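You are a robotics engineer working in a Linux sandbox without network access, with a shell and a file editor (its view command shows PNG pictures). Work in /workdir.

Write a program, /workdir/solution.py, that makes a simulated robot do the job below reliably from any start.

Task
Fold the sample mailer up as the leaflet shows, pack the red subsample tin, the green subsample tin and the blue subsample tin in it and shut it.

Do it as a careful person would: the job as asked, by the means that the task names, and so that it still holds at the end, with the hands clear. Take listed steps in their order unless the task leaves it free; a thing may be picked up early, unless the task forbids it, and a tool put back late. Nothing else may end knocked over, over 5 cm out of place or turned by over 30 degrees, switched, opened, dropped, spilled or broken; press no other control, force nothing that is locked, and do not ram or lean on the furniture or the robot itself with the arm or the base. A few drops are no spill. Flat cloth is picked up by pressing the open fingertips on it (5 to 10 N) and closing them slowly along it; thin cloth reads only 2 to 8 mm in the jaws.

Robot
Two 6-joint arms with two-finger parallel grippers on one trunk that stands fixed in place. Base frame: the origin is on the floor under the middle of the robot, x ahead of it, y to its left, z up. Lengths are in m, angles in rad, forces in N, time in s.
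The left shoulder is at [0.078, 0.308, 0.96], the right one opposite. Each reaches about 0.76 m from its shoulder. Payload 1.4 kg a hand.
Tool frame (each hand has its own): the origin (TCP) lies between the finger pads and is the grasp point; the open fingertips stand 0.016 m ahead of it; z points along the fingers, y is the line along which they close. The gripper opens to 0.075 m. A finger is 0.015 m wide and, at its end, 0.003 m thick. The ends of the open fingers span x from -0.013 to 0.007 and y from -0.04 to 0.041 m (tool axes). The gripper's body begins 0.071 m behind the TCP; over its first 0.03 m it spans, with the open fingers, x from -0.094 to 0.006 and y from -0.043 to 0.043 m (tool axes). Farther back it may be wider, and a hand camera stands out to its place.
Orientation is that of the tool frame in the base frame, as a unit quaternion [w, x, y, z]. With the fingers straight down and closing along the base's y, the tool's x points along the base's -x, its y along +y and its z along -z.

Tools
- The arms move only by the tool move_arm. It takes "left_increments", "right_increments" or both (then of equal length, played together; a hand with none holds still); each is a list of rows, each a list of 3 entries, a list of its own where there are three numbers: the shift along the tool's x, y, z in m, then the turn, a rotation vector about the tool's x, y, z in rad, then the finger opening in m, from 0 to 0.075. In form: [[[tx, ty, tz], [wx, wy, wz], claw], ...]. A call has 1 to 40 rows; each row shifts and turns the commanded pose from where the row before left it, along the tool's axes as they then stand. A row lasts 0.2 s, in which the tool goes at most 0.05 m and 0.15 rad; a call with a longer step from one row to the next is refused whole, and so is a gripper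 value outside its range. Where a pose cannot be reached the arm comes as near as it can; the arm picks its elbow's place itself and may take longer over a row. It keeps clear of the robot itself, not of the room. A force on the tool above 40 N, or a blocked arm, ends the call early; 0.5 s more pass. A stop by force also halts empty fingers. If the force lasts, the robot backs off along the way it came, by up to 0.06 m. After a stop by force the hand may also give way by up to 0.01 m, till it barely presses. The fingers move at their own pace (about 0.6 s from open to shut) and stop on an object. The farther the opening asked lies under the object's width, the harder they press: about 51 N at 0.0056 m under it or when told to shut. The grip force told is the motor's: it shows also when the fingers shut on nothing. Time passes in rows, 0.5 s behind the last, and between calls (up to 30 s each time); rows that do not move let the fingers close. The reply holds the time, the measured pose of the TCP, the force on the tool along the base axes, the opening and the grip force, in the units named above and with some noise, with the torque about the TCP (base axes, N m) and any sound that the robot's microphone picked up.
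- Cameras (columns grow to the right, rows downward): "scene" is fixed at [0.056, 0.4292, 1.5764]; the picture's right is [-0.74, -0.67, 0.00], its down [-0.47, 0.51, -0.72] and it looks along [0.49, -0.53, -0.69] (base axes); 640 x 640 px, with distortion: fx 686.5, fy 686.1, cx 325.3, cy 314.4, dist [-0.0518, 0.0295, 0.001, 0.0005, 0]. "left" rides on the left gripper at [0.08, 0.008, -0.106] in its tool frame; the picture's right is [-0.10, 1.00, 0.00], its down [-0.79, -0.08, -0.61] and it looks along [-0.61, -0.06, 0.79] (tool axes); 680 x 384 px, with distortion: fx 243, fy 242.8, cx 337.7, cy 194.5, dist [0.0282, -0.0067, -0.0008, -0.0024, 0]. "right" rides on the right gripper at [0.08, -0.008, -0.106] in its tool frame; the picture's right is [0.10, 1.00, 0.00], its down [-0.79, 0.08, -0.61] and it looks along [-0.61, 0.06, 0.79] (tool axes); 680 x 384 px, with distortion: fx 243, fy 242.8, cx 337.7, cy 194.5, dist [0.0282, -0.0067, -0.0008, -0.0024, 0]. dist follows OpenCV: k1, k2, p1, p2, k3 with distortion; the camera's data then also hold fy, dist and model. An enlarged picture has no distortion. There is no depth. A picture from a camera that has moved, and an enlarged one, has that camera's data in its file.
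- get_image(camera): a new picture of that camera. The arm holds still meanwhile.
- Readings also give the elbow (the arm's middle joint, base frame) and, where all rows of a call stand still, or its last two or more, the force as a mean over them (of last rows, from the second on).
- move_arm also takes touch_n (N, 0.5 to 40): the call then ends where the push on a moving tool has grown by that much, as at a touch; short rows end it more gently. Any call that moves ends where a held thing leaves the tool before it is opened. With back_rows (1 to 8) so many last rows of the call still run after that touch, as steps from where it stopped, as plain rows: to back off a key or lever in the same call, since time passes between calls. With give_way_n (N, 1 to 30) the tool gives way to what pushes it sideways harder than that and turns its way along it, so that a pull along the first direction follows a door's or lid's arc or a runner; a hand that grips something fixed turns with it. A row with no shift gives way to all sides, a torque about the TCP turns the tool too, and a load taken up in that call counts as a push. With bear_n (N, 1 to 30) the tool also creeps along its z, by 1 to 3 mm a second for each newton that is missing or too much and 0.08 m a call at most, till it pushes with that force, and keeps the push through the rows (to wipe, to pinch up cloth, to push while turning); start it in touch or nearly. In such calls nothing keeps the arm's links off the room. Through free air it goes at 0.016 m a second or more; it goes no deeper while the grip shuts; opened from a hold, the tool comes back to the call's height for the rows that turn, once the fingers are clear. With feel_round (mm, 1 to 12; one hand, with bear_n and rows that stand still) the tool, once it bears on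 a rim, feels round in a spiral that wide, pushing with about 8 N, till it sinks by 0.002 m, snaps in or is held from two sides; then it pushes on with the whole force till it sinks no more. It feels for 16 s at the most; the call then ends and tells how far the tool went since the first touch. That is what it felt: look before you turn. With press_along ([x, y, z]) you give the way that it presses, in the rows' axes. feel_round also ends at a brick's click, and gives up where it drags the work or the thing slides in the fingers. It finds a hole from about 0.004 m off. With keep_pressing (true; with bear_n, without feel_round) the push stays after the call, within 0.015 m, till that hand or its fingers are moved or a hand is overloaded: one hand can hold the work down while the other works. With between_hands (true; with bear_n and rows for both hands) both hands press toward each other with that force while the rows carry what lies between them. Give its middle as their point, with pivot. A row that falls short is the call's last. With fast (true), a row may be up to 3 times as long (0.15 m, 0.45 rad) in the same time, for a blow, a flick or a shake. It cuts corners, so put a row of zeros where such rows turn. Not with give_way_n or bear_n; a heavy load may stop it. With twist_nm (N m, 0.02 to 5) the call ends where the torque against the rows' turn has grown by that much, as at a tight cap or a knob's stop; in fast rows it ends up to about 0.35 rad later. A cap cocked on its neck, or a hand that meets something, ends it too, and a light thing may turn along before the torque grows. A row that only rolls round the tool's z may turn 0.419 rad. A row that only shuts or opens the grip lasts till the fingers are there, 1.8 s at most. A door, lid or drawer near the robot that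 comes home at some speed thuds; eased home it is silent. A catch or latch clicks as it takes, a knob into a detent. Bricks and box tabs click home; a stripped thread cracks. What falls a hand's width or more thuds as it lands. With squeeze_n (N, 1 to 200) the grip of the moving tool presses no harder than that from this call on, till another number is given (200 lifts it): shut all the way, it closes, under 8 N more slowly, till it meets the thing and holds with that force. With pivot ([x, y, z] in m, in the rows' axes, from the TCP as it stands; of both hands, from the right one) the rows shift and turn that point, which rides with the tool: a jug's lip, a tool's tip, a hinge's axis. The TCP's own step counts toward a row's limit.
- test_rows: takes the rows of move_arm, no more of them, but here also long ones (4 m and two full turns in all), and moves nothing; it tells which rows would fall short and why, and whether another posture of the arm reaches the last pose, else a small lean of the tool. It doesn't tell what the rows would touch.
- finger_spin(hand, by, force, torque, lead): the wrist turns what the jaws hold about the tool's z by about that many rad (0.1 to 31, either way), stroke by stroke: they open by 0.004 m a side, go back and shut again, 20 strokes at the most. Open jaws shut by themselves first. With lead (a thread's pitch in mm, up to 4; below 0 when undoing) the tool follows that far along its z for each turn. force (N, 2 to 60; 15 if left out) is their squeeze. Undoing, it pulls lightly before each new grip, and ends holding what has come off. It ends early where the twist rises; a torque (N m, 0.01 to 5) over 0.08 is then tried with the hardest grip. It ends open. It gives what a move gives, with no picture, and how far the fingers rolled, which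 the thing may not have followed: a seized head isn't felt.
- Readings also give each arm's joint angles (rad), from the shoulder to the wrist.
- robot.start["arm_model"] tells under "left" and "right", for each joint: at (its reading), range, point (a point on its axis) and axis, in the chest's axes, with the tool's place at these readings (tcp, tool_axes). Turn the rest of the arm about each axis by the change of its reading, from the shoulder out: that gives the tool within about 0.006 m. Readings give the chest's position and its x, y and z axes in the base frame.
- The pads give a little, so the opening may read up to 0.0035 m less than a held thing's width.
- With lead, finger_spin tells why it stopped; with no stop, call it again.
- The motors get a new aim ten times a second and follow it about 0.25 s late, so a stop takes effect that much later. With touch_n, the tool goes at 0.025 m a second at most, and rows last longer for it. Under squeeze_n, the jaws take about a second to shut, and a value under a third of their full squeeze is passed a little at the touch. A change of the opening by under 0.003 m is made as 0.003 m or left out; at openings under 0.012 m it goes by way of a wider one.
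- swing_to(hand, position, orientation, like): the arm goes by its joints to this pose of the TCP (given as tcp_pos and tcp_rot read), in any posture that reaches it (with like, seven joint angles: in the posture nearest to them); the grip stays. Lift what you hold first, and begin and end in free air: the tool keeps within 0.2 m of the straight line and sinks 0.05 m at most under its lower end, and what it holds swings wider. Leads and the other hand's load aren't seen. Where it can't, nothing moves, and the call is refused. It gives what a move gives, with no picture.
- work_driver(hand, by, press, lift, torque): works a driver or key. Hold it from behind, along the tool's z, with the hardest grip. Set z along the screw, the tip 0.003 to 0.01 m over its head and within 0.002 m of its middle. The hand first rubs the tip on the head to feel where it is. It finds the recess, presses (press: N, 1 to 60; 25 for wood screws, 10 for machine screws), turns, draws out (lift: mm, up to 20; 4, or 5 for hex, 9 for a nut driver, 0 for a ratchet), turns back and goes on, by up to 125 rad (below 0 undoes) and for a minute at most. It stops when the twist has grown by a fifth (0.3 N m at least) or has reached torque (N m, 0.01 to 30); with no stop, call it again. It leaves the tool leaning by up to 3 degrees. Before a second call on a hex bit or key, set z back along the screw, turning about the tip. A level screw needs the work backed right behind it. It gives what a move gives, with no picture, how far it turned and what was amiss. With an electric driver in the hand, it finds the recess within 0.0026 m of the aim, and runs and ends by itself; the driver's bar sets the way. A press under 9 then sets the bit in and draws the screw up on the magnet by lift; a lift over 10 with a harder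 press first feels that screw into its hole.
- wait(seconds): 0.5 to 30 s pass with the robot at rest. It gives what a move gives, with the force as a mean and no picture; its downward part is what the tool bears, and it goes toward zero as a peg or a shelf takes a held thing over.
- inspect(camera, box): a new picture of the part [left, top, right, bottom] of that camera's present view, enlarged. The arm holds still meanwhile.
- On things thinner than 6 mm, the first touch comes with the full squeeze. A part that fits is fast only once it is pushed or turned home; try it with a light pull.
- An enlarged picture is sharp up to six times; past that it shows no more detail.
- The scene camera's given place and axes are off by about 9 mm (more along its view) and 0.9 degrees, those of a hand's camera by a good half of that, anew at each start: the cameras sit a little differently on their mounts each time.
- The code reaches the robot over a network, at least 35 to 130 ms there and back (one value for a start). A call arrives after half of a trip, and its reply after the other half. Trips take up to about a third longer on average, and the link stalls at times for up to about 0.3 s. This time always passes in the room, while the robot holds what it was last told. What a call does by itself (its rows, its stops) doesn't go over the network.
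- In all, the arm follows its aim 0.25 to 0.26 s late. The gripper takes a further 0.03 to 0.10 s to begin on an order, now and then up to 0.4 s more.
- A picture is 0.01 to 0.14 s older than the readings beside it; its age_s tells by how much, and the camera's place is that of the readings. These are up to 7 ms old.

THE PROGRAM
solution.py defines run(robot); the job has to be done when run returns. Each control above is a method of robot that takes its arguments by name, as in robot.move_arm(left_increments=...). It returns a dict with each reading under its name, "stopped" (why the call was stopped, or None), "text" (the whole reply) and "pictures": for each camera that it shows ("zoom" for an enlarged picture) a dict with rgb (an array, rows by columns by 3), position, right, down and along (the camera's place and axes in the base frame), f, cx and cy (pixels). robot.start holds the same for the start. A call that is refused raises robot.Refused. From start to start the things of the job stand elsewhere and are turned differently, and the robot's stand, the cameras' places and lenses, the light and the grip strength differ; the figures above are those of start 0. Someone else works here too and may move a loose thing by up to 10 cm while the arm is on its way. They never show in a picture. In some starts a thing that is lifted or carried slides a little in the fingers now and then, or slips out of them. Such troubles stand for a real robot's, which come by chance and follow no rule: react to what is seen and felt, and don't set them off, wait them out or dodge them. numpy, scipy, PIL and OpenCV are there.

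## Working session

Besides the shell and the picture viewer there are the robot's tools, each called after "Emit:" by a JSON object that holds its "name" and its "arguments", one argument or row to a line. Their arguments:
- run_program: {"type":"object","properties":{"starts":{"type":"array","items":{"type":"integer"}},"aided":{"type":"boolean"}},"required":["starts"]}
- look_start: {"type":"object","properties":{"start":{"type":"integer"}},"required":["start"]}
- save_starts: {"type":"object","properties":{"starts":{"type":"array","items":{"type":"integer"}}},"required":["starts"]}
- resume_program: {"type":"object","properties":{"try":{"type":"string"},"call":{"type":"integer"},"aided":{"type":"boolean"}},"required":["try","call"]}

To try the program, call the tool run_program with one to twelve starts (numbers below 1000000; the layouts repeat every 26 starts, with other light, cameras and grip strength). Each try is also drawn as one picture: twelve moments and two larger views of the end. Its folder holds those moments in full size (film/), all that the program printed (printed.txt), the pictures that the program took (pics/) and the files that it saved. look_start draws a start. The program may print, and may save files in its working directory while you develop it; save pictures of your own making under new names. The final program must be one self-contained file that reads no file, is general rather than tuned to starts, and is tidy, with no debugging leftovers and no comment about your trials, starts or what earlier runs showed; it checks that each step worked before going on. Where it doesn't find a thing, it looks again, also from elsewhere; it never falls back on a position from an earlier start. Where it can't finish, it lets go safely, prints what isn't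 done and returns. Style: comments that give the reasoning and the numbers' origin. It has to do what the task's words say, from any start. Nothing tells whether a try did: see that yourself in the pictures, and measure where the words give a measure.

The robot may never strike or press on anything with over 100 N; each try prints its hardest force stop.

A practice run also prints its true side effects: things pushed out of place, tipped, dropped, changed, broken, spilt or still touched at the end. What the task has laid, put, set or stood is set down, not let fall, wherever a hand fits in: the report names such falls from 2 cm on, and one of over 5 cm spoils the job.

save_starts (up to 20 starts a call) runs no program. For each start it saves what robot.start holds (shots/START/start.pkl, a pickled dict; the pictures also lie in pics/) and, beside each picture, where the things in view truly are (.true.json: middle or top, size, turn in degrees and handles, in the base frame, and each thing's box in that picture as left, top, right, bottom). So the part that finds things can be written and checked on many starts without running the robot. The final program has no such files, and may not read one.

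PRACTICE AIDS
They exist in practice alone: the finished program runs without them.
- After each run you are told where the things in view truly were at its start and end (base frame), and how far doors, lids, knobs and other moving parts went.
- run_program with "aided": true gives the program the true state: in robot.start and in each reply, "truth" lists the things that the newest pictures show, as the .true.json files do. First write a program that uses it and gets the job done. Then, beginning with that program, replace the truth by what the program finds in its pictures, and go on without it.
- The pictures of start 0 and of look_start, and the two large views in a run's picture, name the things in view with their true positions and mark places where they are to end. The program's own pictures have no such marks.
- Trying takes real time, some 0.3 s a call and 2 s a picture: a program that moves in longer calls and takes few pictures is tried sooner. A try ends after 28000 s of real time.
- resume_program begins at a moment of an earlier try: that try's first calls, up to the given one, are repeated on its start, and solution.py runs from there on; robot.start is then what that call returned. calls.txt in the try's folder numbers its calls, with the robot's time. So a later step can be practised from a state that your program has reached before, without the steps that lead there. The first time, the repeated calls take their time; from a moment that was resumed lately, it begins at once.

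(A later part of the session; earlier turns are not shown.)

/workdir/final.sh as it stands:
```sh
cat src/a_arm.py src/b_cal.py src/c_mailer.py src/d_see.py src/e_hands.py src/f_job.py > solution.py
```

```bash
cd /workdir && cat runs/159_start200/log.txt | tail -50; cat runs/159_start200/printed.txt; sed -n 1,58p src/f_job.py; sed -n 362,563p src/f_job.py
```

```text
   swing 790 l [0 0 0] 1325.9
   swing 791 r [0 0 0] 0.8
791 pack the blue tin
  TROUBLE 791 a tin slipped 0.0196 0.0 
   797 M-2,-0,-0    
   blue flat 0.08 rim 0.70 way 70 opp 0.62 [ 0.415 -0.399  0.761]
   blue flat 0.06 rim 0.70 way 70 opp 0.63 [ 0.415 -0.4    0.761]
   blue flat 0.04 rim 0.39 way 70 opp 0.38 [ 0.417 -0.401  0.761]
   no red 822 0.59
   tins(7) r[0 1] g[0 0] b[-1 10] @[-1  0] @[-50   1]
825 pack the blue tin
   grip L6 tip0,0 w40.6
   834 M-4,-0,-0    
   847 M-2,-0,-0    
   no red 850 0.23
   no red 851 0.58
   no blue 854 0.70
   tins(8) r[ 1 -2] g[0 0] b[-5  0] @[1 1] @[-50   0] @[48 -5]
DONE
MB 155 calls 855 pics 32 time 1392 real 22
Could not pack the blue tin yet: .


# ---------------------------------------------------------------- the job

TRIES = 10                  # so often a step is tried: a tin may slip out time and again
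SLOTS = (-48, 0, 48)        # where the tins stand along the box (mm); beyond 55 a wing would land on them
# Spins and leans, away from the box, at which a hand that touches a tin's lid clears the table by 13 mm.
DRAGS = [(0, 38, 0), (0, 38, -25), (0, 20, -38), (0, 50, -20),
         (45, 38, -25), (-45, 38, -25), (90, 38, 0), (90, 30, -30)]


def in_work_room(home, point):
    """Whether a tin at this point would be in the way of the flat blank or of a hand working low beside it."""
    u, v, _ = home.flat("base", point)
    return abs(u) < 175 and v < 295 or abs(u) < 205 and v < 230 or abs(u) < 335 and v < 125


class Job(Folder):
    def __init__(self, robot):
        super().__init__(robot)
        self.flat_home = None   # where the blank is to lie
        self.tins = {}          # colour: where it stands
        self.batches = []       # calibration pictures
        self.tuned = False
        self.random = np.random.default_rng(0)      # for the poses from which they are taken
        self.table = None       # what else stands on the table
        self.tries = Counter()  # how often each step has been tried

    # -- finding things

    def viewpoints(self):
        """Take the hands to the places from which they see the table, one at each turn: their
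        stations, then high over their sides, then leaning forward, and last looking into the box."""
        self.stand_back(*HANDS)
        yield
        for aim in (lambda side: Aim([0.36, -0.3 * side, TABLE + 0.2], DOWN, 0.075),
                    lambda side: Aim([0.41, -0.3 * side, TABLE + 0.2], rot("y", -25) @ DOWN, 0.075),
                    lambda side: Aim(self.home.at(side * 170, -10, 160), self.home.hand(side * 90, side * 10), 0.075)):
            self.rig.travel({hand: aim(arm.side) for hand, arm in self.arms.items()}, hold=1)
            yield

    def survey(self):
        """Find the blank, calibrate the arms roughly against it, and choose where to fold it."""
        sights = [self.see(hand) for hand in HANDS]
        for _ in self.viewpoints():
            sights += [self.see(hand) for hand in HANDS]
            self.learn_colours(sights)
            self.mailer = find_flat(map(self.evidence, sights), self.home, 0.3, 180)
            if self.mailer:
                break
        else:
            raise Trouble("the flat mailer is not seen")
        self.calibrate(4)
        for sight in sights:
            sight.update()
        sights += self.batches[-1]["sights"]
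        self.find_tins()
        self.table = TableMap(map(self.evidence, sights), self.mailer, self.tins.values())
        self.rig.jaws(hand, 0.06, 2, squeeze_n=200)
        self.rig.move({hand: down.but(opening=0.065).shifted(0.045 * UP)})

    def put_aside(self, colour):
        hand = self.hand_for(self.tins[colour])
        if self.tin_grip(hand, self.tins[colour])[0] is None:
            return self.draw_in(colour, hand)
        spot = self.spare_spot(colour)
        hand, grip, lean = self.pick_tin(colour, self.tin_grip(self.hand_for(spot), spot)[1])
        down = Aim(grip.tip + spot - self.tins[colour], self.arms[hand].leaning_back(spot, lean), 0)
        self.carry(hand, [grip.shifted(0.028 * UP), down.shifted(0.028 * UP)])
        self.put_down(hand, down)
        self.tins[colour] = spot
        self.find_tins([colour])

    def in_box(self, point):
        u, v, _ = self.mailer.flat("base", point)
        return bool(self.latched) and abs(u) < 85 and abs(v) < 48

    def packed(self, colour):
        """Whether a tin stands in a slot, where the wings and the tuck flap pass it."""
        u, v, _ = self.mailer.flat("base", self.tins[colour])
        return self.in_box(self.tins[colour]) and min(abs(u - slot) for slot in SLOTS) < 7 and v > -14

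    def free_slots(self, colour):
        """The slots that the other tins leave to this one, each shifted off a neighbour that crowds it."""
        others = [self.mailer.flat("base", point)[0] for other, point in self.tins.items()
                  if other != colour and self.in_box(point)]

        def room(u):
            return min([abs(u - other) for other in others] + [SLOTS[-1]])

        return [max(range(slot - 3, slot + 4), key=lambda u: room(u) - 0.1 * abs(u - slot))
                for slot in SLOTS if room(slot) > 22]

    def pack(self, colour):
        """Do what brings a tin nearer to its place in the box."""
        self.let_go()
        point = self.tins[colour]
        hand = self.hand_for(point)
        grip, lean = self.tin_grip(hand, point)
        if np.linalg.norm(self.mailer.centre - self.home.centre) > 0.03 or abs(self.mailer.yaw - self.home.yaw) > 8:
            self.hold_wall(self.hand_for(self.mailer.centre))
            self.let_go()
            self.find_tins()
        elif self.in_box(point):
            self.seat_tin(colour, hand)
        elif grip and clearance(self.mailer, [self.station(hand), grip.shifted(0.04 * UP), grip]) < 0.012:
            self.draw_clear(colour, hand)
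        elif lean > 26:     # leaning further, the hand would not get over the box's side
            self.put_aside(colour)
        else:
            self.set_in(colour)

    def set_in(self, colour):
        """Set a tin down in the box. Each hand fills its slots from the farthest, so no tin passes over another."""
        hand, grip, lean = self.pick_tin(colour)
        arm = self.arms[hand]
        mailer, side = self.look(stay=[hand]), arm.side
        waiting = sum(not self.in_box(point) and self.hand_for(point) == hand for point in self.tins.values())
        slot = self.free_slots(colour)[::-side][:waiting][-1]
        axes, held = mailer.hand(side * 90, side * lean), (grip.tip - self.tins[colour]) @ grip.axes

        def over(u, v, z, opening=0.0):
            return Aim(mailer.at(u, v, z) + axes @ held, axes, opening)

        # Round the lid's wing before the hand turns, and low for as long as can be, lest the tin slip out.
        u, v, _ = mailer.flat("base", grip.tip)
        corners = [mailer.at(side * max(side * u, 235), v, 42), mailer.at(side * 235, -30, 42)]
        way = [grip.shifted(0.032 * UP), *(Aim(tip, arm.leaning_back(tip, lean), 0) for tip in corners),
               over(side * 195, -25, 48), over(side * 160, -20, 86), over(slot, -10, 80), over(slot, -4, 45),
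               over(slot, 0, 27)]
        self.carry(hand, way)
        for z in (10, 3.5):
            self.rig.settle(hand)
            self.carry(hand, [over(slot, 0, z)], step=0.008)
        if arm.tip[2] > arm.aim.tip[2] + 0.011:
            self.carry(hand, way[::-1])
            self.put_down(hand, grip)
            raise Trouble(f"the {colour} tin came down on something")
        self.rig.settle(hand)
        self.rig.jaws(hand, 0.047, 2, squeeze_n=200)
        self.rig.move({hand: [over(slot, 0, 30, 0.047), over(slot, -10, 74, 0.047), over(side * 190, -25, 95, 0.05)]})
        self.tins[colour] = mailer.at(slot, 0, 2.8)
        self.look_round()

    # -- the whole job

    def stages(self):
        """Per stage its steps: what is to be done, whether it is, and the move that does it."""
        def past(name, degrees):
            return lambda: self.mailer.angles[name] >= degrees

        def step(what, done, move, *arguments):
            return what, done, lambda: move(*arguments)

        def once(what, move, *arguments, done=lambda: True):
            return step(what, lambda: self.tries[what] and done(), move, *arguments)

        def tipped(hand):
            return lambda: self.mailer.rolled(hand) >= 7

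        def ear_steps(hand, degrees=68):
            # Once the side wall stands, it keeps the ears in.
            return [step(f"fold the {hand} {wall} ear in",
                         lambda name=f"{hand} {wall} ear": past(name, degrees)() or past(f"{hand} outer", 38)(),
                         self.fold_ear, hand, wall) for wall in ("back", "front")]

        def side_steps(hand):
            return ear_steps(hand, degrees=55) + [
                step(f"raise the {hand} side wall", past(f"{hand} outer", 38), self.raise_side, hand),
                step("stand the back wall up", lambda: self.latched or past("back", 81)(), self.poke_back, hand),
                step(f"roll the {hand} inner wall down till it clicks", lambda: hand in self.latched,
                     self.roll_side, hand)]

        def wing_steps(hand):
            return [step(f"crease the {hand} wing", past(f"{hand} wing", 40), self.crack_wing, hand),
                    step(f"fold the {hand} wing in", past(f"{hand} wing", 91), self.fold_wing, hand)]

        def back_wall_up():
            # With its ears folded it can no longer be overbent, so a first result under 84 degrees is bettered.
            return past("back", 90 - 6 * self.tries["raise the back wall"])()

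        return [
            [step("find the mailer and the tins", lambda: self.edge is not None, self.survey)],
            [*(step(f"put the {colour} tin aside", lambda colour=colour: self.well_placed(colour),
                    self.put_aside, colour) for colour in COLOURS),
             step("slide the blank within reach", self.at_home, self.slide_home),
             step("calibrate the arms", lambda: self.tuned, self.tune)],
            [step("slide the blank back", lambda: self.at_home(3), self.slide_home),
             *(step(f"crease the {hand} side flap", tipped(hand), self.pry_side, hand) for hand in HANDS)],
            [step("crease the front wall", past("front", 4), self.pry_front),
             step("crease the back wall", past("back", 20), self.crack_back),
             step("raise the front wall", lambda: past("front", 40)() or past("back", 60)(), self.raise_front),
             step("raise the back wall", back_wall_up, self.raise_back)],
            ear_steps("right"), ear_steps("left"), side_steps("left"), side_steps("right"),
            [step("open the lid wide", lambda: self.mailer.angles["lid"] < -10, self.bend_lid_back, "right"),
             *(once(f"press the {hand} wall's top flat", self.press_rim, hand) for hand in HANDS)],
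            [step(f"pack the {colour} tin", lambda colour=colour: self.packed(colour), self.pack, colour)
             for colour in COLOURS],
            wing_steps("right"), wing_steps("left"),
            [step("fold the tuck flap", past("tuck", 40), self.crack_tuck, "left")],
            # By itself the lid rests at 52 degrees at most: lower down, its hidden tuck flap is holding it.
            [step("crease the lid", past("lid", 26), self.crease_lid),
             step("put the tuck flap inside the front wall", past("lid", 58), self.tuck_in),
             once("press the lid shut", self.press_lid, done=past("lid", 87))]]

    def work_through(self, steps):
        """Do the first step that is not done, and look again, till all are done."""
        while True:
            what, _, move = next((step for step in steps if not step[1]()), (None,) * 3)
            if what is None:
                return
            if self.tries[what] == TRIES:
                raise Trouble(f"cannot {what}")
            if self.edge is not None and self.mailer.centre[0] < self.edge + 0.015:
                raise Trouble("the mailer has slid to the table's edge")
            self.tries[what] += 1
            self.attempt(what, move)

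    def attempt(self, what, move):
        """Make a move. After a mishap let go, and find again whatever may have been shifted."""
        try:
            move()
        except (Trouble, self.robot.Refused) as trouble:
            print(f"Could not {what} yet: {trouble}.")
            self.make_safe()
            if self.edge is not None:
                self.insist(self.find_mailer)
            for colour in set(COLOURS) & set(what.split()):
                self.insist(self.recover_tin, colour)

    def insist(self, search, *arguments):
        """A search that fails, or whose hands are stopped on their way, is made up to three times."""
        for _ in range(2):
            with suppress(Trouble, self.robot.Refused):
                return search(*arguments)
            self.back_off()
        return search(*arguments)

    def make_safe(self):
        """Set down a tin that is still in the fingers, and take both hands off the work."""
        for hand, arm in self.arms.items():
            if arm.aim.opening == 0 and 0.036 < arm.width < 0.045:
                with suppress(Trouble, self.robot.Refused):
                    self.rig.move({hand: arm.aim.but(tip=[*arm.aim.tip[:2], TABLE + 0.012])}, step=0.01, touch_n=10)
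        self.back_off()


def run(robot):
    job = Job(robot)
    stages = job.stages()
    for number, steps in enumerate(stages):
        try:
            job.work_through(steps)
        except (Trouble, robot.Refused) as trouble:
            job.make_safe()
            with suppress(Trouble, robot.Refused):
                job.stand_back(*HANDS)
            undone = [what for what, done, _ in steps if not done()]
            undone += [what for later in stages[number + 1:] for what, _, _ in later]
            print(f"Stopped: {trouble}. Not done: {'; '.join(dict.fromkeys(undone))}.")
```

View /workdir/runs/159_start200/film.png

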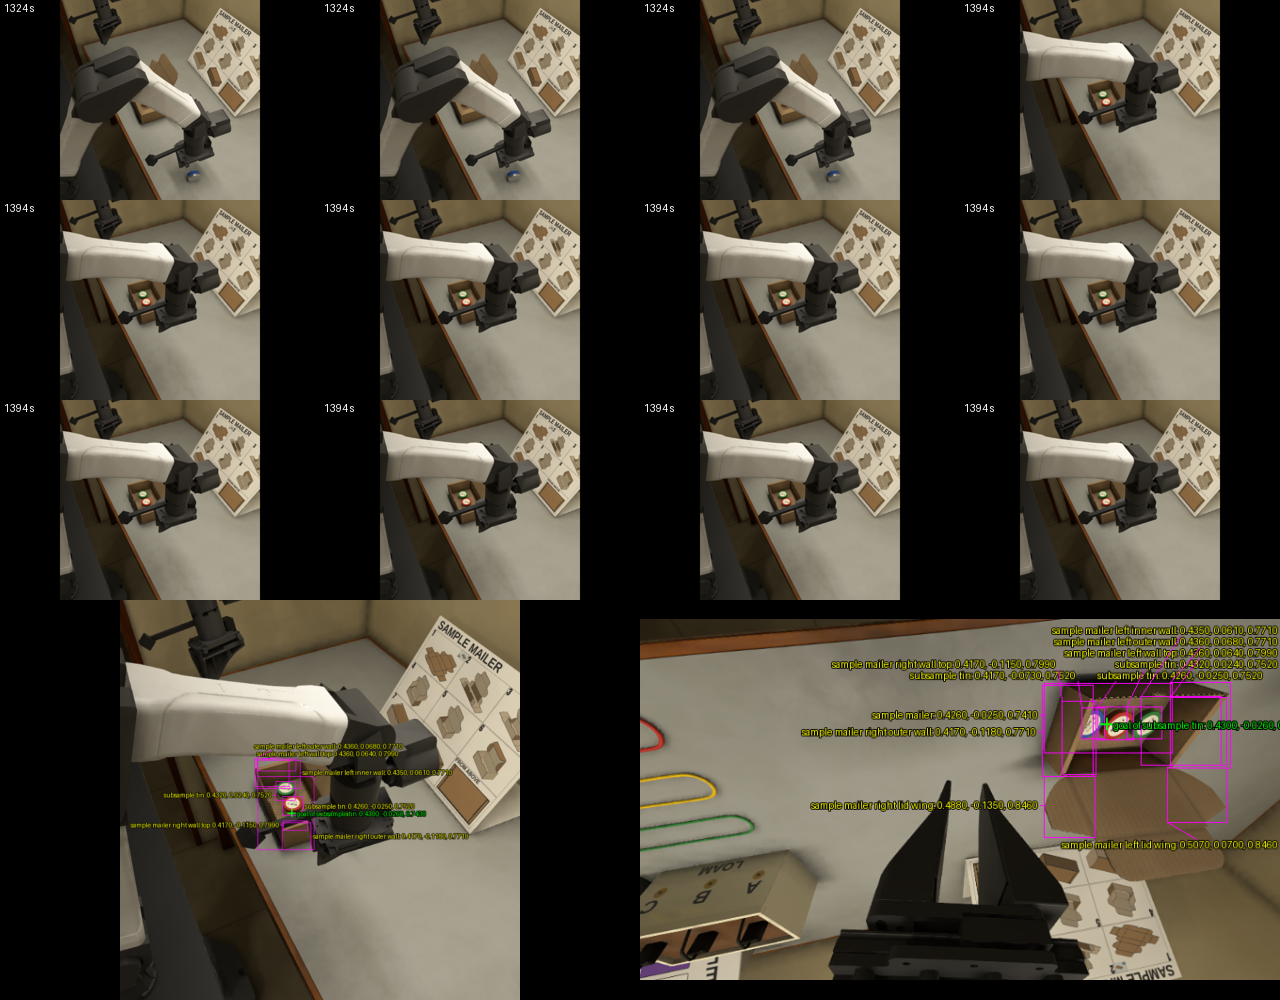

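```bash
cd /workdir && sh final.sh && diff old/final_153.py solution.py; awk 'length>120{print FILENAME": "FNR}' solution.py; python3 -m pyflakes solution.py 2>&1 | head; wc -l solution.py
```

```text
1195a1196,1234
> # The ways that a tin's lid may face: up, or to any side if the tin stands on its rim.
> FACINGS = np.array([UP] + [[cos(way), sin(way), 0] for way in range(0, 360, 10)])
> 
> 
> def draw_tin(view, centre, facing):
>     """The pixels that a tin's colour would fill (a band 11.5 mm wide and a ring round the label), and its outline."""
>     spokes = np.array([[cos(way), sin(way)] for way in range(0, 360, 15)]) @ np.linalg.svd([facing])[2][1:]
>     top, label, seam, bottom = (view.project(centre + along * facing + radius * spokes)[0].astype(np.int32) for
>                                 along, radius in ((0.0095, 0.021), (0.0095, 0.015), (-0.002, 0.021), (-0.0095, 0.02)))
>     lid, outline = np.zeros((2, *view.size[::-1]), np.uint8)
>     cv2.fillConvexPoly(lid, cv2.convexHull(np.r_[top, seam]), 1)
>     cv2.fillConvexPoly(lid, label if (view.place - centre) @ facing > 0 else seam, 0)
>     cv2.polylines(outline, [cv2.convexHull(np.r_[top, seam, bottom])], True, 1)
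>     return lid > 0, outline > 0
> 
> 
> def tin_poses(evidence, colour, guess):
>     """For each of FACINGS, how well such a tin near the guess fits the picture (up to 1), and its middle.
> 
>     Seen edge on, the band looks the same from both sides; the outline tells on which the metal body is.
>     """
>     view, free, seen, scores, centres = evidence.view, evidence.free > 0, lid_mask(evidence, colour), [], []
>     edges = cv2.dilate(np.linalg.norm(evidence.slopes, axis=2), np.ones((7, 7)))
> 
>     def middle(image):
>         moments = cv2.moments(image.astype(np.uint8))
>         ray = view.rays(np.array([[moments["m10"], moments["m01"]]]) / max(moments["m00"], 1))[0]
>         return ray * (TABLE + 0.021 - view.place[2]) / min(ray[2], -1e-3)
> 
>     for facing in FACINGS:
>         centre = guess + (TIN_TOP / 2 if facing[2] else 0.021) * UP
>         for _ in range(3):
>             centre = centre + middle(seen) - middle(draw_tin(view, centre, facing)[0] & free)
>         lid, outline = (image & free for image in draw_tin(view, centre, facing))
>         scores.append((lid & seen).sum() / max((lid | seen).sum(), 1) * edges[outline].sum() / max(outline.sum(), 1))
>         centres.append(centre)
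>     return np.array(scores), np.array(centres)
> 
> 
1360,1361c1399,1403
<         """After a mishap, take all load off, open the fingers and draw both hands out the way they point."""
<         self.holder = None
---
>         """After a mishap, take all load off, open the fingers and draw both hands out the way they point.
> 
>         The holding hand goes last: a curled wall springs against both fingers of the other and would rise with them.
>         """
>         holder, self.holder = self.holder, None
1365,1368c1407,1413
<         for distance in (0, 0.025, 0.06):
<             for hand, aim in loose.items():
<                 with suppress(Trouble, self.robot.Refused):
<                     self.rig.move({hand: aim.drawn_back(distance)}, hold=1, squeeze_n=200)
---
>         moves = [(hand, aim.drawn_back(distance)) for distance in (0, 0.025, 0.06) for hand, aim in loose.items()]
>         if holder in loose:
>             holding = loose[holder].but(opening=self.arms[holder].aim.opening, push=-6 * UP)
>             moves = [(holder, holding), *sorted(moves, key=lambda move: move[0] == holder)]
>         for hand, aim in moves:
>             with suppress(Trouble, self.robot.Refused):
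>                 self.rig.move({hand: aim}, hold=1, squeeze_n=200)
2214a2260,2299
>     def on_its_rim(self, colour):
>         """The middle of a tin that stands on its rim and the way its lid faces, or None.
> 
>         The pictures from all viewpoints vote. One of a tin scores 0.55 and more, one of anything else up to 0.45.
>         """
>         fits = []
>         for _ in self.viewpoints():
>             for hand in HANDS:
>                 for guess in tin_guesses(self.evidence(self.see(hand)), colour)[:2]:
>                     scores, centres = tin_poses(self.evidence(self.see(hand, round_tin(guess))), colour, guess)
>                     fits += [(scores, centres)] * int(scores.max() > 0.52)
>             best = np.argmax(sum(scores for scores, _ in fits))
>             if fits and best == 0:
>                 break
>         return (np.median([centres[best] for _, centres in fits], axis=0), FACINGS[best]) if best else None
> 
>     def tip_over(self, centre, facing):
>         """Tip a tin that stands on its rim over onto its bottom.
> 
>         Pushed level it only slides, so the finger rises by 30 degrees, as the point that it touches does in tipping.
>         """
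>         hand = self.hand_for(centre)
>         grip, _ = self.tin_grip(hand, centre + 0.035 * facing)
>         path = grip and [Aim(centre + ahead * facing + up * UP, grip.axes, 0)
>                          for ahead, up in ((0.03, 0.06), (0.03, -0.001), (-0.018, 0.027), (-0.018, 0.06))]
>         if path and clearance(self.mailer, path) > 0.004:
>             self.stand_back(*HANDS)
>             self.rig.travel({hand: path[0]})
>             self.rig.move({hand: path[1]}, step=0.012)
>             self.rig.settle(hand)
>             self.rig.move({hand: path[2]}, step=0.004)
>             self.rig.move({hand: path[3]})
> 
>     def recover_tin(self, colour):
>         """Find the tins after a mishap with this one, which may have come to rest on its rim."""
>         standing = self.on_its_rim(colour)
>         if standing:
>             self.tip_over(*standing)
>         self.find_tins()
> 
2451,2452c2536,2537
<             if "tin" in what.split():
<                 self.insist(self.find_tins)
---
>             for colour in set(COLOURS) & set(what.split()):
>                 self.insist(self.recover_tin, colour)
2454c2539
<     def insist(self, search):
---
>     def insist(self, search, *arguments):
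2458c2543
<                 return search()
---
>                 return search(*arguments)
2460c2545
<         return search()
---
>         return search(*arguments)
python3.13: No module named pyflakes
2570 solution.py
```

Emit:
{"name": "run_program", "arguments": {
  "starts": [412,413,414,415,416,417,418,419,420,421,422,423]
}}

```text
start 412: the program ran to its end; ended at 810 s after 489 calls; force stops 0; side effects: none; picture: runs/160_start412/film.png
truly, at the start (base frame, m): sample mailer middle [0.363, -0.067, 0.741], turned -100.0 degrees; subsample tin middle [0.536, 0.131, 0.749], turned 132.0 degrees; sample mailer inside top [0.367, -0.068, 0.743], turned -100.0 degrees; subsample tin middle [0.425, 0.221, 0.749], turned 113.0 degrees; subsample tin middle [0.338, -0.47, 0.749], turned -102.0 degrees; sample mailer left front ear middle [0.304, 0.057, 0.741], turned to -0.0 degrees (shut 90.0, open 0.0); sample mailer front wall middle [0.284, -0.054, 0.741], turned to 0.0 degrees (shut 90.0, open 0.0); sample mailer left outer wall middle [0.383, 0.053, 0.741], turned to -0.0 degrees (shut 90.0, open 0.0); sample mailer left wall top middle [0.389, 0.085, 0.741], turned to -0.0 degrees (shut 90.0, open 0.0); sample mailer left inner wall middle [0.394, 0.116, 0.741], turned to -0.0 degrees (shut 90.0, open 0.0); sample mailer right front ear middle [0.266, -0.165, 0.741], turned to -0.0 degrees (shut 90.0, open 0.0); sample mailer right outer wall middle [0.342, -0.188, 0.741], turned to -0.0 degrees (shut 90.0, open 0.0); sample mailer right wall top middle [0.337, -0.22, 0.741], turned to -0.0 degrees (shut 90.0, open 0.0); sample mailer right inner wall middle [0.331, -0.251, 0.741], turned to -0.0 degrees (shut 90.0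, open 0.0); sample mailer left back ear middle [0.46, 0.03, 0.741], turned to 0.0 degrees (shut 90.0, open 0.0); sample mailer right back ear middle [0.422, -0.192, 0.741], turned to 0.0 degrees (shut 90.0, open 0.0)
truly, at the end (base frame, m): sample mailer middle [0.36, -0.025, 0.741], turned -92.0 degrees; subsample tin middle [0.593, 0.224, 0.749], turned 143.0 degrees; sample mailer inside top [0.364, -0.025, 0.743], turned -92.0 degrees; subsample tin middle [0.432, 0.321, 0.749], turned 129.0 degrees; subsample tin middle [0.338, -0.47, 0.749], turned -102.0 degrees; sample mailer left inner wall middle [0.366, 0.161, 0.748], turned to 12.6 degrees (shut 90.0, open 0.0); sample mailer right inner wall middle [0.354, -0.211, 0.748], turned to 13.0 degrees (shut 90.0, open 0.0); sample mailer left wall top middle [0.365, 0.13, 0.742], turned to -0.5 degrees (shut 90.0, open 0.0); sample mailer right wall top middle [0.355, -0.18, 0.742], turned to -0.5 degrees (shut 90.0, open 0.0); sample mailer left outer wall middle [0.364, 0.097, 0.742], turned to 0.1 degrees (shut 90.0, open 0.0); sample mailer right outer wall middle [0.356, -0.147, 0.742], turned to 0.1 degrees (shut 90.0, open 0.0); sample mailer left front ear middle [0.285, 0.09, 0.745], turned to 0.0 degrees (shut 90.0, open 0.0); sample mailer right back ear middle [0.431, -0.14, 0.756], turned to 0.6 degrees (shut 90.0, open 0.0); sample mailer left back ear middle [0.438, 0.085, 0.756], turned to 0.2 degrees (shut 90.0, open 0.0); sample mailer right front ear middle [0.278, -0.135, 0.745], turned to 0.0 degrees (shut 90.0, open 0.0); sample mailer right lid wing middle [0.5, -0.132, 0.799], turned to 0.4 degrees (shut 90.0, open 0.0)
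truly, parts that move: sample mailer left front ear turns from 90 (shut) to 0 (open) degrees: -0 at the start, -0 to -0 on the way, 0 at the end; sample mailer front wall turns from 90 (shut) to 0 (open) degrees: 0 at the start, 0 to 15.9 on the way, 7.9 at the end; sample mailer left outer wall turns from 90 (shut) to 0 (open) degrees: -0 at the start, -0.2 to 4.3 on the way, 0.1 at the end; sample mailer left wall top turns from 90 (shut) to 0 (open) degrees: -0 at the start, -0.9 to 3.4 on the way, -0.5 at the end; sample mailer left inner wall turns from 90 (shut) to 0 (open) degrees: -0 at the start, -0 to 37.3 on the way, 12.6 at the end; sample mailer right front ear turns from 90 (shut) to 0 (open) degrees: -0 at the start, -0 to -0 on the way, 0 at the end; sample mailer right outer wall turns from 90 (shut) to 0 (open) degrees: -0 at the start, -0.1 to 2.6 on the way, 0.1 at the end; sample mailer right wall top turns from 90 (shut) to 0 (open) degrees: -0 at the start, -0.6 to 2.7 on the way, -0.5 at the end
Could not raise the front wall yet: an arm fell short of its way.
Could not raise the front wall yet: an arm fell short of its way.
Could not raise the front wall yet: an arm fell short of its way.
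Could not raise the front wall yet: an arm fell short of its way.
Could not raise the front wall yet: an arm fell short of its way.
Could not raise the front wall yet: an arm fell short of its way.
Could not raise the front wall yet: an arm fell short of its way.
Could not raise the front wall yet: an arm fell short of its way.
Could not raise the front wall yet: an arm fell short of its way.
Could not raise the front wall yet: an arm fell short of its way.
Stopped: cannot raise the front wall. Not done: raise the front wall; raise the back wall; fold the right back ear in; fold the right front ear in; fold the left back ear in; fold the left front ear in; raise the left side wall; stand the back wall up; roll the left inner wall down till it clicks; raise the right side wall; roll the right inner wall down till it clicks; open the lid wide; press the left wall's top flat; press the right wall's top flat; pack the red tin; pack the green tin; pack the blue tin; crease the right wing; fold the right wing in; crease the left wing; fold the left wing in; fold the tuck flap; crease the lid; put the tuck flap inside the front wall; press the lid shut.

start 413: the program ran to its end; ended at 1372 s after 753 calls; force stops 0; side effects: none; picture: runs/160_start413/film.png
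truly, at the start (base frame, m): sample mailer middle [0.345, -0.116, 0.741], turned -89.0 degrees; subsample tin middle [0.502, 0.297, 0.749], turned 174.0 degrees; sample mailer inside top [0.349, -0.116, 0.743], turned -89.0 degrees; subsample tin middle [0.313, 0.217, 0.749], turned -131.0 degrees; subsample tin middle [0.467, -0.365, 0.749], turned -11.0 degrees; sample mailer left inner wall middle [0.341, 0.07, 0.741], turned to -0.0 degrees (shut 90.0, open 0.0); sample mailer left wall top middle [0.342, 0.038, 0.741], turned to -0.0 degrees (shut 90.0, open 0.0); sample mailer left outer wall middle [0.343, 0.006, 0.741], turned to -0.0 degrees (shut 90.0, open 0.0); sample mailer left front ear middle [0.264, -0.006, 0.741], turned to -0.0 degrees (shut 90.0, open 0.0); sample mailer left back ear middle [0.422, -0.002, 0.741], turned to 0.0 degrees (shut 90.0, open 0.0); sample mailer front wall middle [0.265, -0.118, 0.741], turned to 0.0 degrees (shut 90.0, open 0.0); sample mailer right front ear middle [0.269, -0.231, 0.741], turned to -0.0 degrees (shut 90.0, open 0.0); sample mailer right outer wall middle [0.348, -0.239, 0.741], turned to -0.0 degrees (shut 90.0, open 0.0); sample mailer back wall middle [0.426, -0.115, 0.741], turned to -0.0 degrees (shut 90.0, open 0.0); sample mailer right wall top middle [0.349, -0.271, 0.741], turned to -0.0 degrees (shut 90.0, open 0.0); sample mailer left lid wing middle [0.503, -0.01, 0.741], turned to 0.0 degrees (shut 90.0, open 0.0)
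truly, at the end (base frame, m): sample mailer middle [0.403, -0.038, 0.741], turned -96.0 degrees; subsample tin middle [0.405, -0.038, 0.752], turned 78.0 degrees; sample mailer inside top [0.407, -0.038, 0.743], turned -96.0 degrees; subsample tin middle [0.407, 0.014, 0.752], turned 150.0 degrees; subsample tin middle [0.398, -0.082, 0.752], turned 81.0 degrees; sample mailer right wall top middle [0.394, -0.128, 0.799], turned to 92.8 degrees (shut 90.0, open 0.0); sample mailer left wall top middle [0.413, 0.052, 0.799], turned to 93.4 degrees (shut 90.0, open 0.0); sample mailer right front ear middle [0.365, -0.124, 0.769], turned to 89.4 degrees (shut 90.0, open 0.0); sample mailer right outer wall middle [0.394, -0.131, 0.771], turned to 89.5 degrees (shut 90.0, open 0.0); sample mailer right inner wall middle [0.395, -0.124, 0.771], turned to 86.5 degrees (shut 90.0, open 0.0); sample mailer right lid wing middle [0.396, -0.118, 0.776], turned to 94.2 degrees (shut 90.0, open 0.0); sample mailer left front ear middle [0.383, 0.055, 0.769], turned to 89.4 degrees (shut 90.0, open 0.0); sample mailer left outer wall middle [0.413, 0.055, 0.771], turned to 89.5 degrees (shut 90.0, open 0.0); sample mailer left inner wall middle [0.412, 0.048, 0.771], turned to 85.8 degrees (shut 90.0, open 0.0); sample mailer left lid wing middle [0.413, 0.042, 0.776], turned to 95.1 degrees (shut 90.0, open 0.0); sample mailer lid middle [0.404, -0.038, 0.797], turned to 91.5 degrees (shut 90.0, open 0.0)
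truly, parts that move: sample mailer left inner wall turns from 90 (shut) to 0 (open) degrees: -0 at the start, -0 to 111 on the way, 85.8 at the end; sample mailer left wall top turns from 90 (shut) to 0 (open) degrees: -0 at the start, -1 to 95 on the way, 93.4 at the end; sample mailer left outer wall turns from 90 (shut) to 0 (open) degrees: -0 at the start, -0.1 to 90.5 on the way, 89.5 at the end; sample mailer left front ear turns from 90 (shut) to 0 (open) degrees: -0 at the start, -0 to 135.9 on the way, 89.4 at the end; sample mailer left back ear turns from 90 (shut) to 0 (open) degrees: 0 at the start, -73.2 to 138.2 on the way, 89.5 at the end; sample mailer front wall turns from 90 (shut) to 0 (open) degrees: 0 at the start, 0 to 104.6 on the way, 89.3 at the end; sample mailer right front ear turns from 90 (shut) to 0 (open) degrees: -0 at the start, -0 to 139.2 on the way, 89.4 at the end; sample mailer right outer wall turns from 90 (shut) to 0 (open) degrees: -0 at the start, -0.2 to 90.5 on the way, 89.5 at the end
The mailer is folded, packed and shut.

start 414: the program ran to its end; ended at 1325 s after 756 calls; force stops 0; side effects: none; picture: runs/160_start414/film.png
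truly, at the start (base frame, m): sample mailer middle [0.446, -0.175, 0.741], turned -75.0 degrees; subsample tin middle [0.618, 0.064, 0.749], turned -161.0 degrees; sample mailer inside top [0.449, -0.174, 0.743], turned -75.0 degrees; subsample tin middle [0.586, 0.213, 0.749], turned 142.0 degrees; subsample tin middle [0.515, -0.476, 0.749], turned -180.0 degrees; sample mailer right front ear middle [0.398, -0.304, 0.741], turned to -0.0 degrees (shut 90.0, open 0.0); sample mailer front wall middle [0.368, -0.196, 0.741], turned to 0.0 degrees (shut 90.0, open 0.0); sample mailer right outer wall middle [0.477, -0.294, 0.741], turned to -0.0 degrees (shut 90.0, open 0.0); sample mailer right wall top middle [0.486, -0.325, 0.741], turned to -0.0 degrees (shut 90.0, open 0.0); sample mailer right inner wall middle [0.494, -0.355, 0.741], turned to -0.0 degrees (shut 90.0, open 0.0); sample mailer right back ear middle [0.551, -0.263, 0.741], turned to 0.0 degrees (shut 90.0, open 0.0); sample mailer left front ear middle [0.34, -0.087, 0.741], turned to -0.0 degrees (shut 90.0, open 0.0); sample mailer back wall middle [0.523, -0.154, 0.741], turned to -0.0 degrees (shut 90.0, open 0.0); sample mailer left outer wall middle [0.414, -0.057, 0.741], turned to -0.0 degrees (shut 90.0, open 0.0); sample mailer left wall top middle [0.405, -0.026, 0.741], turned to -0.0 degrees (shut 90.0, open 0.0); sample mailer left back ear middle [0.493, -0.046, 0.741], turned to 0.0 degrees (shut 90.0, open 0.0)
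truly, at the end (base frame, m): sample mailer middle [0.415, -0.029, 0.741], turned -95.0 degrees; subsample tin middle [0.411, -0.029, 0.752], turned 131.0 degrees; sample mailer inside top [0.419, -0.029, 0.743], turned -95.0 degrees; subsample tin middle [0.415, 0.016, 0.752], turned 60.0 degrees; subsample tin middle [0.408, -0.079, 0.752], turned -79.0 degrees; sample mailer right wall top middle [0.407, -0.119, 0.799], turned to 93.7 degrees (shut 90.0, open 0.0); sample mailer left wall top middle [0.422, 0.061, 0.799], turned to 93.5 degrees (shut 90.0, open 0.0); sample mailer left front ear middle [0.393, 0.064, 0.769], turned to 89.4 degrees (shut 90.0, open 0.0); sample mailer right outer wall middle [0.407, -0.122, 0.771], turned to 89.5 degrees (shut 90.0, open 0.0); sample mailer right front ear middle [0.378, -0.116, 0.769], turned to 89.4 degrees (shut 90.0, open 0.0); sample mailer right inner wall middle [0.407, -0.115, 0.771], turned to 85.5 degrees (shut 90.0, open 0.0); sample mailer left outer wall middle [0.422, 0.065, 0.771], turned to 89.5 degrees (shut 90.0, open 0.0); sample mailer right lid wing middle [0.409, -0.109, 0.776], turned to 94.8 degrees (shut 90.0, open 0.0); sample mailer left inner wall middle [0.422, 0.057, 0.771], turned to 85.8 degrees (shut 90.0, open 0.0); sample mailer left lid wing middle [0.422, 0.051, 0.776], turned to 95.9 degrees (shut 90.0, open 0.0); sample mailer lid middle [0.415, -0.029, 0.797], turned to 91.5 degrees (shut 90.0, open 0.0)
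truly, parts that move: sample mailer right front ear turns from 90 (shut) to 0 (open) degrees: -0 at the start, -0 to 136.8 on the way, 89.4 at the end; sample mailer front wall turns from 90 (shut) to 0 (open) degrees: 0 at the start, 0 to 107.3 on the way, 89.3 at the end; sample mailer right outer wall turns from 90 (shut) to 0 (open) degrees: -0 at the start, -0.1 to 90.4 on the way, 89.5 at the end; sample mailer right wall top turns from 90 (shut) to 0 (open) degrees: -0 at the start, -0.6 to 95 on the way, 93.7 at the end; sample mailer right inner wall turns from 90 (shut) to 0 (open) degrees: -0 at the start, -0 to 110.9 on the way, 85.5 at the end; sample mailer right back ear turns from 90 (shut) to 0 (open) degrees: 0 at the start, -74.7 to 140.4 on the way, 89.5 at the end; sample mailer left front ear turns from 90 (shut) to 0 (open) degrees: -0 at the start, -0 to 141.9 on the way, 89.4 at the end; sample mailer back wall turns from 90 (shut) to 0 (open) degrees: -0 at the start, -0.1 to 161.5 on the way, 91.2 at the end
The mailer is folded, packed and shut.

start 415: the program ran to its end; ended at 1326 s after 753 calls; force stops 0; side effects: none; picture: runs/160_start415/film.png
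truly, at the start (base frame, m): sample mailer middle [0.453, -0.077, 0.741], turned -99.0 degrees; subsample tin middle [0.425, 0.196, 0.749], turned -178.0 degrees; sample mailer inside top [0.456, -0.078, 0.743], turned -99.0 degrees; subsample tin middle [0.508, 0.218, 0.749], turned -147.0 degrees; subsample tin middle [0.611, -0.343, 0.749], turned 21.0 degrees; sample mailer left front ear middle [0.392, 0.046, 0.741], turned to -0.0 degrees (shut 90.0, open 0.0); sample mailer left inner wall middle [0.481, 0.107, 0.741], turned to -0.0 degrees (shut 90.0, open 0.0); sample mailer left wall top middle [0.476, 0.076, 0.741], turned to -0.0 degrees (shut 90.0, open 0.0); sample mailer left outer wall middle [0.471, 0.044, 0.741], turned to -0.0 degrees (shut 90.0, open 0.0); sample mailer front wall middle [0.373, -0.065, 0.741], turned to 0.0 degrees (shut 90.0, open 0.0); sample mailer left back ear middle [0.548, 0.022, 0.741], turned to 0.0 degrees (shut 90.0, open 0.0); sample mailer right inner wall middle [0.424, -0.261, 0.741], turned to -0.0 degrees (shut 90.0, open 0.0); sample mailer back wall middle [0.532, -0.09, 0.741], turned to -0.0 degrees (shut 90.0, open 0.0); sample mailer left lid wing middle [0.626, 0.0, 0.741], turned to 0.0 degrees (shut 90.0, open 0.0); sample mailer right wall top middle [0.429, -0.23, 0.741], turned to -0.0 degrees (shut 90.0, open 0.0); sample mailer right front ear middle [0.357, -0.176, 0.741], turned to -0.0 degrees (shut 90.0, open 0.0)
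truly, at the end (base frame, m): sample mailer middle [0.431, -0.037, 0.741], turned -95.0 degrees; subsample tin middle [0.427, -0.04, 0.752], turned 104.0 degrees; sample mailer inside top [0.435, -0.037, 0.743], turned -95.0 degrees; subsample tin middle [0.43, 0.01, 0.752], turned 131.0 degrees; subsample tin middle [0.42, -0.089, 0.752], turned 107.0 degrees; sample mailer right wall top middle [0.422, -0.127, 0.799], turned to 93.2 degrees (shut 90.0, open 0.0); sample mailer right outer wall middle [0.422, -0.13, 0.771], turned to 89.5 degrees (shut 90.0, open 0.0); sample mailer right front ear middle [0.393, -0.124, 0.769], turned to 89.4 degrees (shut 90.0, open 0.0); sample mailer left wall top middle [0.439, 0.053, 0.799], turned to 93.3 degrees (shut 90.0, open 0.0); sample mailer right inner wall middle [0.423, -0.123, 0.771], turned to 86.1 degrees (shut 90.0, open 0.0); sample mailer right lid wing middle [0.424, -0.117, 0.776], turned to 96.2 degrees (shut 90.0, open 0.0); sample mailer left front ear middle [0.409, 0.055, 0.769], turned to 89.4 degrees (shut 90.0, open 0.0); sample mailer left outer wall middle [0.439, 0.056, 0.771], turned to 89.5 degrees (shut 90.0, open 0.0); sample mailer left inner wall middle [0.438, 0.049, 0.771], turned to 86.0 degrees (shut 90.0, open 0.0); sample mailer left lid wing middle [0.439, 0.042, 0.776], turned to 95.7 degrees (shut 90.0, open 0.0); sample mailer lid middle [0.431, -0.037, 0.797], turned to 91.5 degrees (shut 90.0, open 0.0)
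truly, parts that move: sample mailer left front ear turns from 90 (shut) to 0 (open) degrees: -0 at the start, -0 to 137.3 on the way, 89.4 at the end; sample mailer left inner wall turns from 90 (shut) to 0 (open) degrees: -0 at the start, -0 to 111.4 on the way, 86 at the end; sample mailer left wall top turns from 90 (shut) to 0 (open) degrees: -0 at the start, -0.8 to 94.9 on the way, 93.3 at the end; sample mailer left outer wall turns from 90 (shut) to 0 (open) degrees: -0 at the start, -0.3 to 90.5 on the way, 89.5 at the end; sample mailer front wall turns from 90 (shut) to 0 (open) degrees: 0 at the start, 0 to 102.7 on the way, 89.3 at the end; sample mailer left back ear turns from 90 (shut) to 0 (open) degrees: 0 at the start, -71.4 to 133.4 on the way, 89.5 at the end; sample mailer right inner wall turns from 90 (shut) to 0 (open) degrees: -0 at the start, -0 to 110.5 on the way, 86.1 at the end; sample mailer back wall turns from 90 (shut) to 0 (open) degrees: -0 at the start, -0.1 to 160.5 on the way, 91.2 at the end
The mailer is folded, packed and shut.

start 416: the program ran to its end; ended at 1335 s after 740 calls; force stops 0; side effects: none; picture: runs/160_start416/film.png
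truly, at the start (base frame, m): sample mailer middle [0.474, -0.143, 0.741], turned -88.0 degrees; subsample tin middle [0.545, 0.081, 0.749], turned 179.0 degrees; sample mailer inside top [0.478, -0.143, 0.743], turned -88.0 degrees; subsample tin middle [0.511, 0.187, 0.749], turned 0.0 degrees; subsample tin middle [0.594, -0.366, 0.749], turned 173.0 degrees; sample mailer right front ear middle [0.398, -0.258, 0.741], turned to -0.0 degrees (shut 90.0, open 0.0); sample mailer front wall middle [0.394, -0.146, 0.741], turned to -0.0 degrees (shut 90.0, open 0.0); sample mailer right outer wall middle [0.477, -0.266, 0.741], turned to -0.0 degrees (shut 90.0, open 0.0); sample mailer right wall top middle [0.478, -0.298, 0.741], turned to -0.0 degrees (shut 90.0, open 0.0); sample mailer right inner wall middle [0.479, -0.33, 0.741], turned to 0.0 degrees (shut 90.0, open 0.0); sample mailer left front ear middle [0.392, -0.033, 0.741], turned to -0.0 degrees (shut 90.0, open 0.0); sample mailer right back ear middle [0.556, -0.253, 0.741], turned to 0.0 degrees (shut 90.0, open 0.0); sample mailer back wall middle [0.555, -0.141, 0.741], turned to -0.0 degrees (shut 90.0, open 0.0); sample mailer left outer wall middle [0.47, -0.021, 0.741], turned to -0.0 degrees (shut 90.0, open 0.0); sample mailer left wall top middle [0.469, 0.012, 0.741], turned to -0.0 degrees (shut 90.0, open 0.0); sample mailer left back ear middle [0.55, -0.029, 0.741], turned to 0.0 degrees (shut 90.0, open 0.0)
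truly, at the end (base frame, m): sample mailer middle [0.441, -0.038, 0.741], turned -93.0 degrees; subsample tin middle [0.443, -0.041, 0.752], turned 114.0 degrees; sample mailer inside top [0.445, -0.038, 0.743], turned -93.0 degrees; subsample tin middle [0.44, 0.008, 0.752], turned -77.0 degrees; subsample tin middle [0.433, -0.087, 0.752], turned -102.0 degrees; sample mailer right wall top middle [0.436, -0.128, 0.799], turned to 93.4 degrees (shut 90.0, open 0.0); sample mailer left wall top middle [0.446, 0.052, 0.799], turned to 93.4 degrees (shut 90.0, open 0.0); sample mailer right front ear middle [0.407, -0.126, 0.769], turned to 89.4 degrees (shut 90.0, open 0.0); sample mailer right outer wall middle [0.436, -0.131, 0.771], turned to 89.5 degrees (shut 90.0, open 0.0); sample mailer left front ear middle [0.417, 0.054, 0.769], turned to 89.4 degrees (shut 90.0, open 0.0); sample mailer right inner wall middle [0.437, -0.124, 0.771], turned to 85.9 degrees (shut 90.0, open 0.0); sample mailer right lid wing middle [0.438, -0.117, 0.776], turned to 96.5 degrees (shut 90.0, open 0.0); sample mailer left outer wall middle [0.447, 0.056, 0.771], turned to 89.5 degrees (shut 90.0, open 0.0); sample mailer left inner wall middle [0.446, 0.048, 0.771], turned to 85.9 degrees (shut 90.0, open 0.0); sample mailer left lid wing middle [0.447, 0.043, 0.776], turned to 93.9 degrees (shut 90.0, open 0.0); sample mailer lid middle [0.442, -0.038, 0.797], turned to 91.5 degrees (shut 90.0, open 0.0)
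truly, parts that move: sample mailer right front ear turns from 90 (shut) to 0 (open) degrees: -0 at the start, -0 to 141.1 on the way, 89.4 at the end; sample mailer front wall turns from 90 (shut) to 0 (open) degrees: -0 at the start, -0 to 108.6 on the way, 89.3 at the end; sample mailer right outer wall turns from 90 (shut) to 0 (open) degrees: -0 at the start, -0.2 to 90.5 on the way, 89.5 at the end; sample mailer right wall top turns from 90 (shut) to 0 (open) degrees: -0 at the start, -1.2 to 98.5 on the way, 93.4 at the end; sample mailer right inner wall turns from 90 (shut) to 0 (open) degrees: 0 at the start, 0 to 111.4 on the way, 85.9 at the end; sample mailer left front ear turns from 90 (shut) to 0 (open) degrees: -0 at the start, -0 to 134.5 on the way, 89.4 at the end; sample mailer right back ear turns from 90 (shut) to 0 (open) degrees: 0 at the start, -70.7 to 142.2 on the way, 89.5 at the end; sample mailer back wall turns from 90 (shut) to 0 (open) degrees: -0 at the start, -0.1 to 160.3 on the way, 91.2 at the end
Could not pack the red tin yet: an arm fell short of its way.
The mailer is folded, packed and shut.

start 417: the program ran to its end; ended at 1405 s after 791 calls; force stops 0; side effects: none; picture: runs/160_start417/film.png
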